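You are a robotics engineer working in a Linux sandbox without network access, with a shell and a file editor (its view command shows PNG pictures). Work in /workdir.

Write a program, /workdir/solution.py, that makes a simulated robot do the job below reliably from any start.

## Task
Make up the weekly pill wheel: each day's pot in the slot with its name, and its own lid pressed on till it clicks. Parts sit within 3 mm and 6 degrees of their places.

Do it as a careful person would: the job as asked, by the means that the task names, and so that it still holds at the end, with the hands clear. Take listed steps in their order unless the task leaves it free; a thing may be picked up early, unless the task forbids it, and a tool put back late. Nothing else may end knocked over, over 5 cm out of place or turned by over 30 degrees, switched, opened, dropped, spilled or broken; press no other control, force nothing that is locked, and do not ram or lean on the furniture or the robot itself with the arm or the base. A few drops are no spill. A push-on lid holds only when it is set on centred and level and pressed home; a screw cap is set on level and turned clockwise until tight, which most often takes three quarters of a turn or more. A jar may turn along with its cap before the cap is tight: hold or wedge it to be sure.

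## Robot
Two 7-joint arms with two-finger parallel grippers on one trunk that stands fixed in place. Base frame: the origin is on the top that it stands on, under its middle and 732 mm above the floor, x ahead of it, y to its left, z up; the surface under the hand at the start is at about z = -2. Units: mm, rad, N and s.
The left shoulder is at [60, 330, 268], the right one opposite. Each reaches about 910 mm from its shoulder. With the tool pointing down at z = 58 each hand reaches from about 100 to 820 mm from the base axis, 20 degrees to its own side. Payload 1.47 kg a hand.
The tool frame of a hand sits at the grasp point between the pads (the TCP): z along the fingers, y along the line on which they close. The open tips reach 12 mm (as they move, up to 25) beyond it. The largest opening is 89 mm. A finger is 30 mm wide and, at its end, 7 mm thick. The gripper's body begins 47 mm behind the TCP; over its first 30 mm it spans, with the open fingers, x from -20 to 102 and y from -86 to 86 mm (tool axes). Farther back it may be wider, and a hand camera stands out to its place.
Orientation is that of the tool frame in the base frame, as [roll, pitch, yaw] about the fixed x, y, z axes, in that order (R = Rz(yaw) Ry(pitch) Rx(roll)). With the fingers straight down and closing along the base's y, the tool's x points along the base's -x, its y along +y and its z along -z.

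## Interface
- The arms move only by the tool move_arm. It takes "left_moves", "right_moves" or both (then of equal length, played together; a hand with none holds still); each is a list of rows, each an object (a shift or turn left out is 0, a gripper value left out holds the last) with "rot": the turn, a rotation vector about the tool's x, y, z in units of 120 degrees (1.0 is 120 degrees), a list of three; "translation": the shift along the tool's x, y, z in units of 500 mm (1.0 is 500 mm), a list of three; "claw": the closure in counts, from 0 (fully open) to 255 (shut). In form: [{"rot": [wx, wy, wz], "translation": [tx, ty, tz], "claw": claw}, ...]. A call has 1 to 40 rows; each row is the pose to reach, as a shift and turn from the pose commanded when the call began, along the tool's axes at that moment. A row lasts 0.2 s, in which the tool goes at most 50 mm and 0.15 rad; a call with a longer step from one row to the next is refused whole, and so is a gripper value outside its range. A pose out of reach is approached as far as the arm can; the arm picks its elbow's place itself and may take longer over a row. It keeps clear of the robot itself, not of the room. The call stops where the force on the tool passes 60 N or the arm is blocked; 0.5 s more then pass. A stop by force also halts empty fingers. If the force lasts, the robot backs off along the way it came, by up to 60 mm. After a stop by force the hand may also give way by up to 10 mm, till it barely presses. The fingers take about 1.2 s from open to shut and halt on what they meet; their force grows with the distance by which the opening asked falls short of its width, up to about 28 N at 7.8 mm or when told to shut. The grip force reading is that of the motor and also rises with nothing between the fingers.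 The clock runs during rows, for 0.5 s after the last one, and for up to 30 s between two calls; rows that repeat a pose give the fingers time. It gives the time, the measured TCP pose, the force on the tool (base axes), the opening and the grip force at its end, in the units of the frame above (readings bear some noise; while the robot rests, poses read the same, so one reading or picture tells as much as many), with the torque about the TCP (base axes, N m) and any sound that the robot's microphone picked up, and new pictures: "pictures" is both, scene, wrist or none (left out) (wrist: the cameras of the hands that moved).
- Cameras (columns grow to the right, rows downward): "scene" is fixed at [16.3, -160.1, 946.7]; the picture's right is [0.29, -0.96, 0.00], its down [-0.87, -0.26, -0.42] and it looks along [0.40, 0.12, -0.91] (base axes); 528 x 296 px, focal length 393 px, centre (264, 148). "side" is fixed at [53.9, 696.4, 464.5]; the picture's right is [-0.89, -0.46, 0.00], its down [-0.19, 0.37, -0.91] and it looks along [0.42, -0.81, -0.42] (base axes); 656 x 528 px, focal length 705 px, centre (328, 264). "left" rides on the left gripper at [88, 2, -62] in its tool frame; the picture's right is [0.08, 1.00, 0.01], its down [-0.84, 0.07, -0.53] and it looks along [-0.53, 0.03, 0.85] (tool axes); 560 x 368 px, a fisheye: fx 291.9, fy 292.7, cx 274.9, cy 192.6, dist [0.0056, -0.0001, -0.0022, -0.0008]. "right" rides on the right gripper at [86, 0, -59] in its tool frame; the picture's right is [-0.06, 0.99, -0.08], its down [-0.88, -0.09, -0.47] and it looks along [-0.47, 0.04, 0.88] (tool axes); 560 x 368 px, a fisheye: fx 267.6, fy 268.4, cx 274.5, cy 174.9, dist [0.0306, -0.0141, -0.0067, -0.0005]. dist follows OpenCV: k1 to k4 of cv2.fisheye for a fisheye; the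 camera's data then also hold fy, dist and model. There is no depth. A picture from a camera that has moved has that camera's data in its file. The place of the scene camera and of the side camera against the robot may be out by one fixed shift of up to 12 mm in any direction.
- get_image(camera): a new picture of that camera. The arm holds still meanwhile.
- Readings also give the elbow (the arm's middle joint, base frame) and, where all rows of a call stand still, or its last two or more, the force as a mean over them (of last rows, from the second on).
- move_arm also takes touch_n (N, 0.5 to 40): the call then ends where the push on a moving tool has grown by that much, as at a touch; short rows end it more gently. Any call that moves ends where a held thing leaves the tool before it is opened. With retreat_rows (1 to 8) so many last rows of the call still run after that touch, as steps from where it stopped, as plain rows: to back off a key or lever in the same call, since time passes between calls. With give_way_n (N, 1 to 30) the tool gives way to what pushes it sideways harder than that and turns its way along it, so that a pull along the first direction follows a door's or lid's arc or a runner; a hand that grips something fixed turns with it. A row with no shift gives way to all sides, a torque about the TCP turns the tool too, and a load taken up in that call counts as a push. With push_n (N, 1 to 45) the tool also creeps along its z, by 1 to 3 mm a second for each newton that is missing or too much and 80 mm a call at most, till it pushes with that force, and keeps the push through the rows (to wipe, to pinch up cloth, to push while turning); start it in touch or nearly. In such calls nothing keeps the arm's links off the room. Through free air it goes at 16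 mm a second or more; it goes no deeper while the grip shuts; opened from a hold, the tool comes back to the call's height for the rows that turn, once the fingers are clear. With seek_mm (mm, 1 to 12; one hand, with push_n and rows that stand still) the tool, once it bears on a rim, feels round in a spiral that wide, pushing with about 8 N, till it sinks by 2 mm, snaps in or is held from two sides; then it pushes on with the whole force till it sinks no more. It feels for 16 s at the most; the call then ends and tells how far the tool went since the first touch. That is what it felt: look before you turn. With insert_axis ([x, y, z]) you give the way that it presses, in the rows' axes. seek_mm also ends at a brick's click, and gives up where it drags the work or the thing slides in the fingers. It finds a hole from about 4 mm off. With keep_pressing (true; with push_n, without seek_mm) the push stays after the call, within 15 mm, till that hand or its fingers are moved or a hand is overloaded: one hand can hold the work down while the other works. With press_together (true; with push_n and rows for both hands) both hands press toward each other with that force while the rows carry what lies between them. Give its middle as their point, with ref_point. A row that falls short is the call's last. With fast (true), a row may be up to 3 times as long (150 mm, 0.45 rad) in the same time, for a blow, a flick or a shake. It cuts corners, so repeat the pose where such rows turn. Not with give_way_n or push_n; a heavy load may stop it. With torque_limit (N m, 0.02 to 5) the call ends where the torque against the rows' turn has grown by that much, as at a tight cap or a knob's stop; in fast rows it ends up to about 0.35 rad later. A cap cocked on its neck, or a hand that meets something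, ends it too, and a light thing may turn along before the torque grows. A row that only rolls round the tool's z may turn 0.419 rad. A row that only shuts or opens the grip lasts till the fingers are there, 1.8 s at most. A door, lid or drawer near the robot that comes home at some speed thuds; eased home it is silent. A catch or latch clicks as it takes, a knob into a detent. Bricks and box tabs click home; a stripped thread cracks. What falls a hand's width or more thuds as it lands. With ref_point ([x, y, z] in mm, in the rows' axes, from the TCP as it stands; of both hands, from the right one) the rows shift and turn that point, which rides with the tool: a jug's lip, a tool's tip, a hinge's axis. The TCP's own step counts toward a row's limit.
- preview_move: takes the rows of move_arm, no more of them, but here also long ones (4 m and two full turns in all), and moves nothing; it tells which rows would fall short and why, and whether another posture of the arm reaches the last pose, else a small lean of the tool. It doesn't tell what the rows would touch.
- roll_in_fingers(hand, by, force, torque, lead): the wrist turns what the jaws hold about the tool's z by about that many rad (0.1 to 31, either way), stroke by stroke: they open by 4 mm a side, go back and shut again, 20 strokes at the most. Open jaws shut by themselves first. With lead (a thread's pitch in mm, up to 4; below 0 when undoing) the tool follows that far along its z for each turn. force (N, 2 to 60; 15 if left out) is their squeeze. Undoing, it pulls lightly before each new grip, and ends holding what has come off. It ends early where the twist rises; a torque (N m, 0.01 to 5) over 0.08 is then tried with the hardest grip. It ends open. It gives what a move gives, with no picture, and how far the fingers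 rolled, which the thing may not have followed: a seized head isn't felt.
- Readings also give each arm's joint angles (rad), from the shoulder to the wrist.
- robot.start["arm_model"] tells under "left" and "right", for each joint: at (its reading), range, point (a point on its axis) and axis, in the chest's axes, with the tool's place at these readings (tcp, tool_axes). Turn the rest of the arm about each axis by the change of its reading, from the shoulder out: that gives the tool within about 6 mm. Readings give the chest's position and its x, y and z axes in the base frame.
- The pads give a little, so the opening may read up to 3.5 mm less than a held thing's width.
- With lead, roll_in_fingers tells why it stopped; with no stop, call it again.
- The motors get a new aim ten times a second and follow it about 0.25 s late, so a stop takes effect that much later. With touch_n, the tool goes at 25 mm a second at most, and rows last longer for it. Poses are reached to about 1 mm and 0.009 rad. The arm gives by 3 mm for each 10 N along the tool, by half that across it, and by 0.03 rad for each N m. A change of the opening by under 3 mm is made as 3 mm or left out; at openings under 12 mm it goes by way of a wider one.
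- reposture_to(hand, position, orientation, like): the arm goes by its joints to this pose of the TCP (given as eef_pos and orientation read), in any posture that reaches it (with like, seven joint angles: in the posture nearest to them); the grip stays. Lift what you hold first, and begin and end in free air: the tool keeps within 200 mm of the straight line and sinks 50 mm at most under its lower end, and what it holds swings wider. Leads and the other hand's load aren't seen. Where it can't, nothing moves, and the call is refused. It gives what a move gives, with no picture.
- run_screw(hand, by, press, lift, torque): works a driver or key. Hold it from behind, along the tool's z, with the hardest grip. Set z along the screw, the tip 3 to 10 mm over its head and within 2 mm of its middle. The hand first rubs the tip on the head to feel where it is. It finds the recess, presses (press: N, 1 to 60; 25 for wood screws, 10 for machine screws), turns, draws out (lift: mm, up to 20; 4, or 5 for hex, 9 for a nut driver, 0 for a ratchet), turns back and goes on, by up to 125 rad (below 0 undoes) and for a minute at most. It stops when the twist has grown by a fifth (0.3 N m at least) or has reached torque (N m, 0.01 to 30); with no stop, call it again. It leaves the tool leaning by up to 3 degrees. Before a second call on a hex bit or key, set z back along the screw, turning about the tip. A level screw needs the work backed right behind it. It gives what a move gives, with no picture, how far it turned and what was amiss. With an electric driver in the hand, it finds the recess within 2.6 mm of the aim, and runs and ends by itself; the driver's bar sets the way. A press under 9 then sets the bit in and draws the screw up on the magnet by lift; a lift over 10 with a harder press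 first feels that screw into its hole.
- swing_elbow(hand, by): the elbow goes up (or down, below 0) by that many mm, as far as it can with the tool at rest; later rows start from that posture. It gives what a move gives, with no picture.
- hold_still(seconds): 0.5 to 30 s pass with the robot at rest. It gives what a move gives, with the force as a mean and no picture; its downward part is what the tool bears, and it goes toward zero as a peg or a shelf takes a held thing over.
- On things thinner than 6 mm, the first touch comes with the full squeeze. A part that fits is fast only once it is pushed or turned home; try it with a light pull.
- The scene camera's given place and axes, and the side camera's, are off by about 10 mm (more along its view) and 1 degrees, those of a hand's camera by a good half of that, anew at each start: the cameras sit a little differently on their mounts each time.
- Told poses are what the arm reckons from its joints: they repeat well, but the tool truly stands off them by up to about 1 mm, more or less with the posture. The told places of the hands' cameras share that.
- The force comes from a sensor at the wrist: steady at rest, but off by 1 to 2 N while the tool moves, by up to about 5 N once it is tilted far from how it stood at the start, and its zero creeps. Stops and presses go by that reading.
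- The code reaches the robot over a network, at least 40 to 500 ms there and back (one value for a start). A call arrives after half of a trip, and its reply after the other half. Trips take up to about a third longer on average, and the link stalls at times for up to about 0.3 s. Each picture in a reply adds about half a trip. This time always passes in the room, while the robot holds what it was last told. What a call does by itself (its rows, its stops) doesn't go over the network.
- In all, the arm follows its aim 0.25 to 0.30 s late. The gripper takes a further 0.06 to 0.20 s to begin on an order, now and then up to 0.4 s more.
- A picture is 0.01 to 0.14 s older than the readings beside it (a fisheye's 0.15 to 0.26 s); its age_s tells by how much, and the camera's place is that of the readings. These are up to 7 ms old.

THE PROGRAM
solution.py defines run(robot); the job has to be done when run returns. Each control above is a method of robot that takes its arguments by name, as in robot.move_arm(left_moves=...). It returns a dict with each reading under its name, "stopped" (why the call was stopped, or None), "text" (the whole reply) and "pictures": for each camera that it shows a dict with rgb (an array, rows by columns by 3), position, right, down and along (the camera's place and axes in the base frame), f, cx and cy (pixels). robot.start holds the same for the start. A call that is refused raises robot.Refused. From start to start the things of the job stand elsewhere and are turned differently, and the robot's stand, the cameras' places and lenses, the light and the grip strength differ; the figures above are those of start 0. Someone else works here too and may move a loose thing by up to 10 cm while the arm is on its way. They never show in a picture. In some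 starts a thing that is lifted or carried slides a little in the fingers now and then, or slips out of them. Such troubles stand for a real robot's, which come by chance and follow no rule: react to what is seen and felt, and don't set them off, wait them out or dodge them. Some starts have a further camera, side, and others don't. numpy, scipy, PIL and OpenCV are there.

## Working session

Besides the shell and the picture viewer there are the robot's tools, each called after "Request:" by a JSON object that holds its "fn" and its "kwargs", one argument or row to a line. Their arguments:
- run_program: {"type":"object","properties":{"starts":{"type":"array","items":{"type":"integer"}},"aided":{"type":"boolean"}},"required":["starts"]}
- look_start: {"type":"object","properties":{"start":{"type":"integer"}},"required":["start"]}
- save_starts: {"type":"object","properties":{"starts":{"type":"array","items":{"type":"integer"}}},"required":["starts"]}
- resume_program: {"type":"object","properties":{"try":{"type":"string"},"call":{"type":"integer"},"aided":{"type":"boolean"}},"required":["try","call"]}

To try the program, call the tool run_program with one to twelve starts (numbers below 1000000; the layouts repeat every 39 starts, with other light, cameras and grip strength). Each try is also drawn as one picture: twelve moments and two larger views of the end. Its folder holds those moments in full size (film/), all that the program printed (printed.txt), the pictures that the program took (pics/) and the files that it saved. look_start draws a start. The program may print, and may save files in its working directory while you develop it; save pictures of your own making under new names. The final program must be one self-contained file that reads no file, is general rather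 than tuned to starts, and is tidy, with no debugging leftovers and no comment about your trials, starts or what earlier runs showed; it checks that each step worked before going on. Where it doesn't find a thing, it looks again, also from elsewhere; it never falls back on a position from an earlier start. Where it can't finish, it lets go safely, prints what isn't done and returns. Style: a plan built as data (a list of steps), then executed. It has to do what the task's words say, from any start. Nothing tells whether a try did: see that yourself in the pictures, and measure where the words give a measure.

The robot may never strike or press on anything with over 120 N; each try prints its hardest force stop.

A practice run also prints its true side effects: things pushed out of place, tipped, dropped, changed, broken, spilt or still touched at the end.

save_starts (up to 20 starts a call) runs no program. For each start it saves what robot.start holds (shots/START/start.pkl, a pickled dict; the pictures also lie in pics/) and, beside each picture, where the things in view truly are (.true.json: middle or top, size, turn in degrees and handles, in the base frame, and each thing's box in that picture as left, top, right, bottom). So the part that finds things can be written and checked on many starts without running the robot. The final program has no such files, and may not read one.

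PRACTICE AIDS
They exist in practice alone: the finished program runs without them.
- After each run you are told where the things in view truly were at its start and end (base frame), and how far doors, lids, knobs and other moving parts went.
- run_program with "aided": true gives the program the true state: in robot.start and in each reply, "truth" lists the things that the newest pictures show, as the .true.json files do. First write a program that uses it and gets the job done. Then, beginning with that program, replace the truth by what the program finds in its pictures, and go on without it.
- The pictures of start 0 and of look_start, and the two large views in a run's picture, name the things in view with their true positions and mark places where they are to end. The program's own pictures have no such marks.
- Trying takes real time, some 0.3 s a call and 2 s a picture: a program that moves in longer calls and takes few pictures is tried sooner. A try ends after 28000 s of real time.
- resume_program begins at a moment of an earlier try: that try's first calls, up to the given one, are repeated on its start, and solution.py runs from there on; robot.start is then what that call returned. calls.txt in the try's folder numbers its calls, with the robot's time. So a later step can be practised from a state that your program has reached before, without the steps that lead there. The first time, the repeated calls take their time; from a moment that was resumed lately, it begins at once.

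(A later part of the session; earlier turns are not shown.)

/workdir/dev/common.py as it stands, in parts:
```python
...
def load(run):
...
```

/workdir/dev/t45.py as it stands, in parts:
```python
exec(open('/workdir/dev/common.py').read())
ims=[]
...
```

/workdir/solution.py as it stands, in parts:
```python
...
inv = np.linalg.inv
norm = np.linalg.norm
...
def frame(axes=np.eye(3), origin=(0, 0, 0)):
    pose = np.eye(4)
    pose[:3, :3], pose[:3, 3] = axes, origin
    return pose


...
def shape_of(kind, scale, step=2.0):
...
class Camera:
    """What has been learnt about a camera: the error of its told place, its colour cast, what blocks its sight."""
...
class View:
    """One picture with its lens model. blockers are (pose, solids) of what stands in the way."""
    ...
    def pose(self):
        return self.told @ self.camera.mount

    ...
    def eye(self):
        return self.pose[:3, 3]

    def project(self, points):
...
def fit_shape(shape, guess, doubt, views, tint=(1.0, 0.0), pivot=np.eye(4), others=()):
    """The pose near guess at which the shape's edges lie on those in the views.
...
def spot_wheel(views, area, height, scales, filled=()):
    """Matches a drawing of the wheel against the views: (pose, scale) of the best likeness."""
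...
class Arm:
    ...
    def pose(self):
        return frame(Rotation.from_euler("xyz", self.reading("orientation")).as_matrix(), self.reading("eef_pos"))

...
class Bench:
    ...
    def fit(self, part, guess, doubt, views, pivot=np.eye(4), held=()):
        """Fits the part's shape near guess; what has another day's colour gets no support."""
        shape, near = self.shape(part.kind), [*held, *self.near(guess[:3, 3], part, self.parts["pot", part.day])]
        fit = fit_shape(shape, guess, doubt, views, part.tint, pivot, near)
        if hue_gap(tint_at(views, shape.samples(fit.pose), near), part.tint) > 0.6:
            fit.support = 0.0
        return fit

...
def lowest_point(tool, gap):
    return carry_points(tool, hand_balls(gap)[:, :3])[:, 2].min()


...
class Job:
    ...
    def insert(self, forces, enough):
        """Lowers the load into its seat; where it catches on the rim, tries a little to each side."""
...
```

```bash
cd /workdir && cat > dev/t46.py <<'E'
import glob,cv2,numpy as np,json,sys
sys.path.insert(0,'/workdir')
import solution as S
ends={187:(390,-40),188:(216,110),189:(340,53),190:(385,59),191:(311,-7),192:(305,-170),193:(405,-67),194:(359,-52),195:(364,-30),196:(310,56),197:(307,-64),198:(348,49)}
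def view(f):
    d=json.load(open(f[:-4]+'.json')); d['rgb']=cv2.imread(f); return S.View(d,S.Camera()),d['rgb']
ims=[]
for n,c in ends.items():
    f=sorted(glob.glob('runs/026_start%d/pics/*.png'%n))[-1]; v,im=view(f); u=v.project(np.r_[c,45.])
    im=cv2.resize(cv2.getRectSubPix(im,(270,270),(float(u[0]),float(u[1]))),(380,380),interpolation=cv2.INTER_CUBIC)
    cv2.putText(im,str(n),(5,22),0,.7,(255,255,255),2); ims.append(im)
cv2.imwrite('v/final_wheels.png',np.vstack([np.hstack(ims[i:i+4]) for i in (0,4,8)]))
calls={int(l.split()[0]):l.split()[1] for l in open('runs/026_start197/calls.txt') if l.split()[0].isdigit()}
for f in sorted(glob.glob('runs/026_start197/pics/*.png'))[:24]:
    if 'scene' in f or 'side' in f: continue
    v,im=view(f); v.image=v.image[...,::-1].copy()
    p,s=S.spot_wheel([v],((150,560),(-280,130)),19,(0.93,)); fit=S.fit_shape(S.shape_of('wheel',0.93),p,(4,4,6,.02,.02,.05),[v])
    if fit.support>.45: print(f.split('/')[-1],fit.pose[:2,3].round(),round(fit.support,2),'camera z',round(v.eye[2]))
E
OMP_NUM_THREADS=1 python dev/t46.py; md5sum solution.py runs/026_start198/solution.py
```

```text
000_left.png [366. -91.] 0.79 camera z 400
000_right.png [371. -93.] 0.81 camera z 362
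001_right.png [371. -93.] 0.81 camera z 362
002_left.png [366. -91.] 0.79 camera z 400
013_right.png [365. -87.] 0.83 camera z 310
016_right.png [365. -84.] 0.84 camera z 309
020_right.png [363. -84.] 0.67 camera z 309
023_right.png [361. -85.] 0.86 camera z 276
036_left.png [372. -83.] 0.76 camera z 308
039_left.png [372. -84.] 0.85 camera z 308
042_left.png [368. -83.] 0.87 camera z 270
049_right.png [366. -95.] 0.85 camera z 296
052_right.png [331. -80.] 0.83 camera z 190
055_right.png [307. -71.] 0.88 camera z 158
059_right.png [307. -56.] 0.76 camera z 158
062_right.png [309. -58.] 0.67 camera z 190
065_right.png [308. -57.] 0.87 camera z 296
070_right.png [308. -70.] 0.84 camera z 296
073_right.png [306. -69.] 0.78 camera z 190
6628597c6cd4ae1eb5535b56cf0e8fce  solution.py
6628597c6cd4ae1eb5535b56cf0e8fce  runs/026_start198/solution.py
```

View /workdir/v/final_wheels.png

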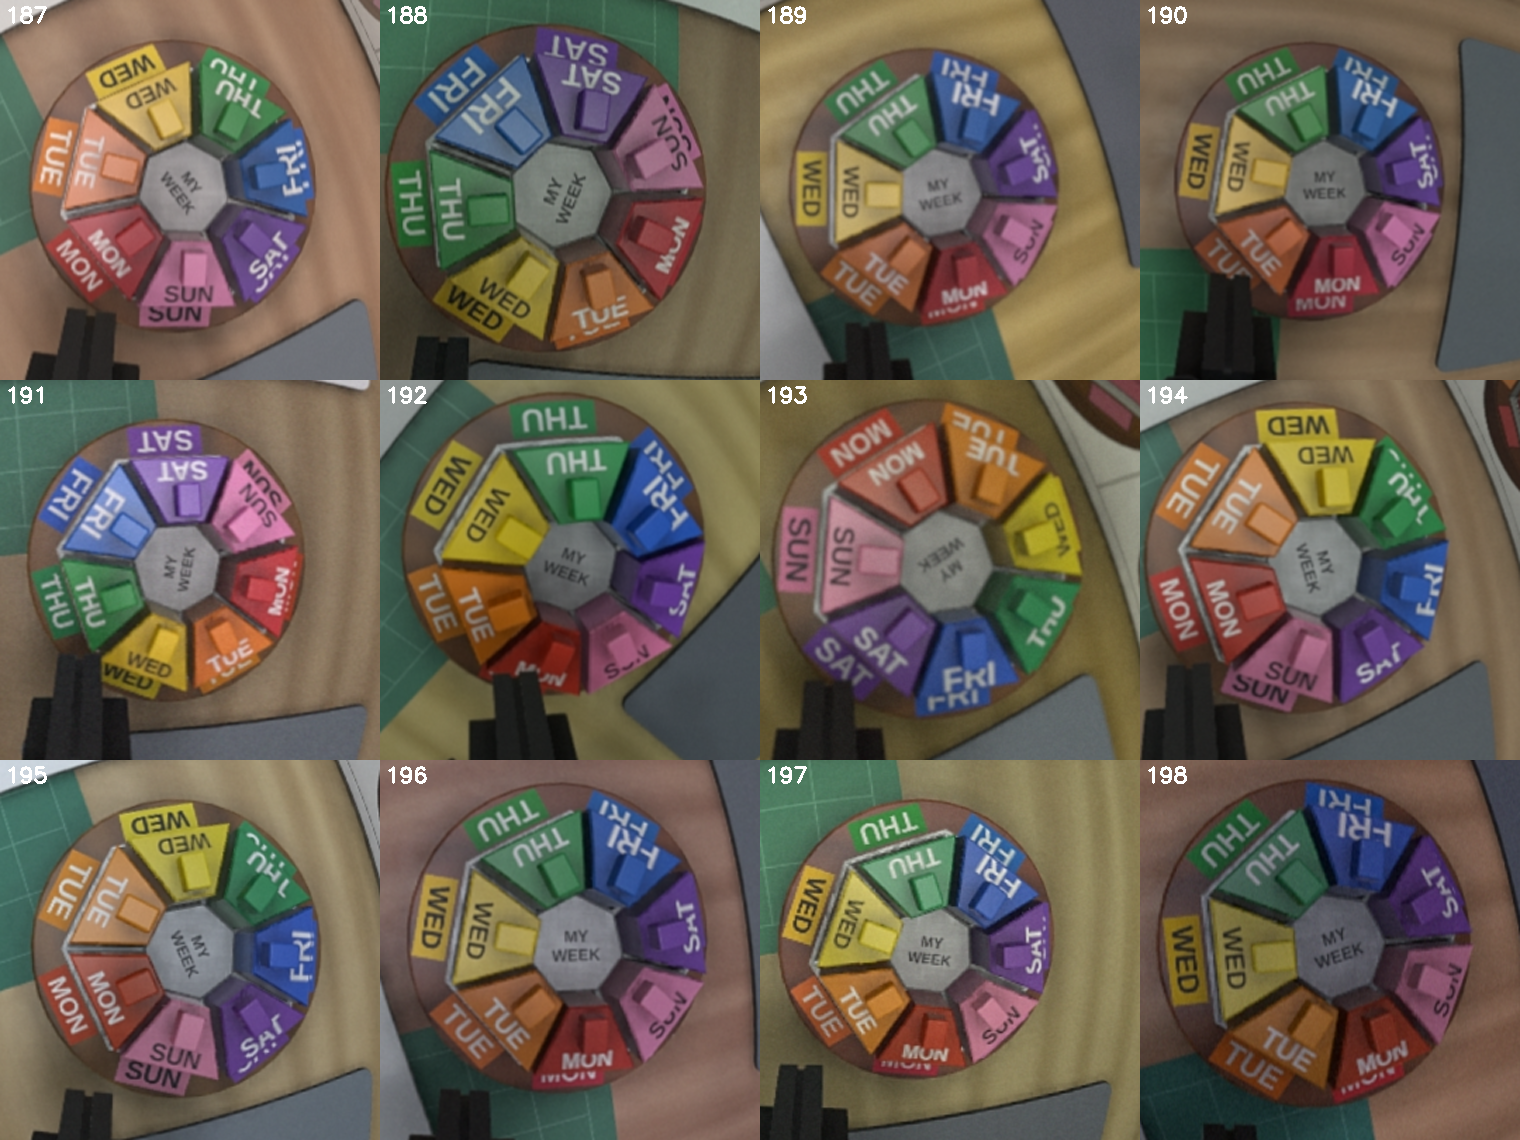

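View /workdir/runs/026_start197/film.png

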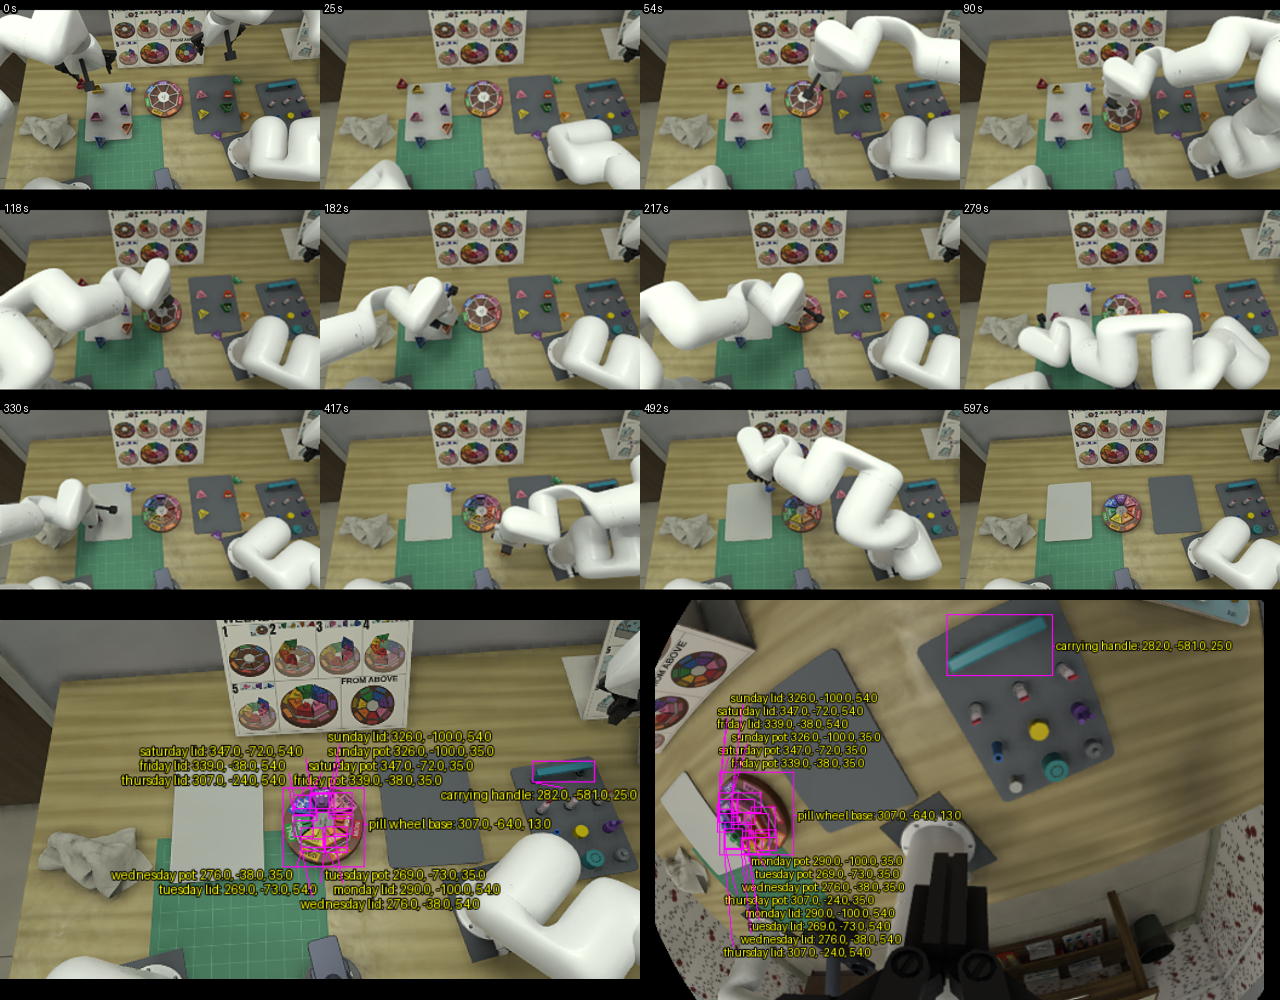

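```bash
cd /workdir && cat > dev/t47.py <<'E'
import numpy as np,json,sys,math
sys.path.insert(0,'/workdir')
import solution as S
D={187:"390 -40 -72 352 -53 -72 356 -16 -124 387 0 -175 421 -12 134 432 -45 82 413 -76 31 376 -79 -21",
188:"216 110 73 258 96 73 232 68 21 194 72 -30 173 103 -81 184 141 -133 219 154 176 252 135 124",
189:"340 53 -103 298 63 -103 322 92 -154 360 91 154 382 63 103 375 27 51 341 11 0 307 27 -51",
190:"385 59 -99 344 65 -99 365 96 -150 402 98 158 426 72 107 420 34 55 388 17 4 354 29 -48",
191:"311 -7 66 348 -24 66 322 -46 15 287 -41 -36 270 -9 -88 284 24 -139 319 33 169 347 13 118",
192:"305 -170 -57 267 -195 -57 262 -156 -108 290 -127 -160 328 -131 149 350 -164 97 339 -202 46 301 -215 -5",
193:"405 -67 -177 403 -24 -177 438 -38 132 448 -74 80 427 -105 29 389 -106 -23 364 -79 -74 369 -43 -126",
194:"359 -52 -99 314 -44 -99 337 -11 -151 377 -9 158 403 -39 106 396 -79 55 362 -97 3 325 -82 -48",
195:"364 -30 -82 322 -37 -82 333 0 -133 369 13 175 401 -7 124 405 -43 72 381 -71 21 343 -67 -30",
196:"310 56 -109 271 70 -109 297 95 -160 332 92 148 352 61 97 341 27 45 305 14 -6 275 33 -58",
197:"307 -64 -25 290 -100 -25 269 -73 -77 276 -38 -128 307 -24 -179 339 -38 129 347 -72 78 326 -100 26",
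198:"348 49 -89 307 49 -89 322 82 -141 357 89 168 385 67 116 386 32 65 358 9 13 322 17 -38"}
for n,s in D.items():
    a=np.array(s.split(),float).reshape(8,3); w,p=a[0],a[1:]; yaw=w[2]-np.arange(7)*360/7
    d=p[:,:2]-w[:2]; r=np.linalg.norm(d,axis=1).mean(); t=np.radians(yaw-90)
    print(n,'mm %.1f'%np.linalg.norm(d-r*np.c_[np.cos(t),np.sin(t)],axis=1).max(),'deg %.1f'%abs((p[:,2]-yaw+180)%360-180).max())
for k in ('049','052','055'):
    d=json.load(open('runs/026_start197/pics/%s_right.json'%k))
    C=S.frame(np.column_stack([d['right'],d['down'],d['along']]),d['position'])
    lens=S.frame(np.array([[-.06,.99,-.08],[-.88,-.09,-.47],[-.47,.04,.88]]).T,(86,0,-59))
    print(k,'lowest point of hand',round(S.lowest_point(C@np.linalg.inv(lens),0)))
E
python dev/t47.py; cmp solution.py runs/026_start198/solution.py && echo same
```

```text
187 mm 1.8 deg 0.6
188 mm 1.1 deg 0.6
189 mm 1.8 deg 0.6
190 mm 1.4 deg 0.4
191 mm 1.3 deg 0.9
192 mm 1.3 deg 0.6
193 mm 1.4 deg 0.4
194 mm 1.3 deg 0.9
195 mm 1.7 deg 0.6
196 mm 1.3 deg 0.4
197 mm 1.5 deg 0.6
198 mm 1.2 deg 0.9
049 lowest point of hand 219
052 lowest point of hand 70
055 lowest point of hand 81
same
```

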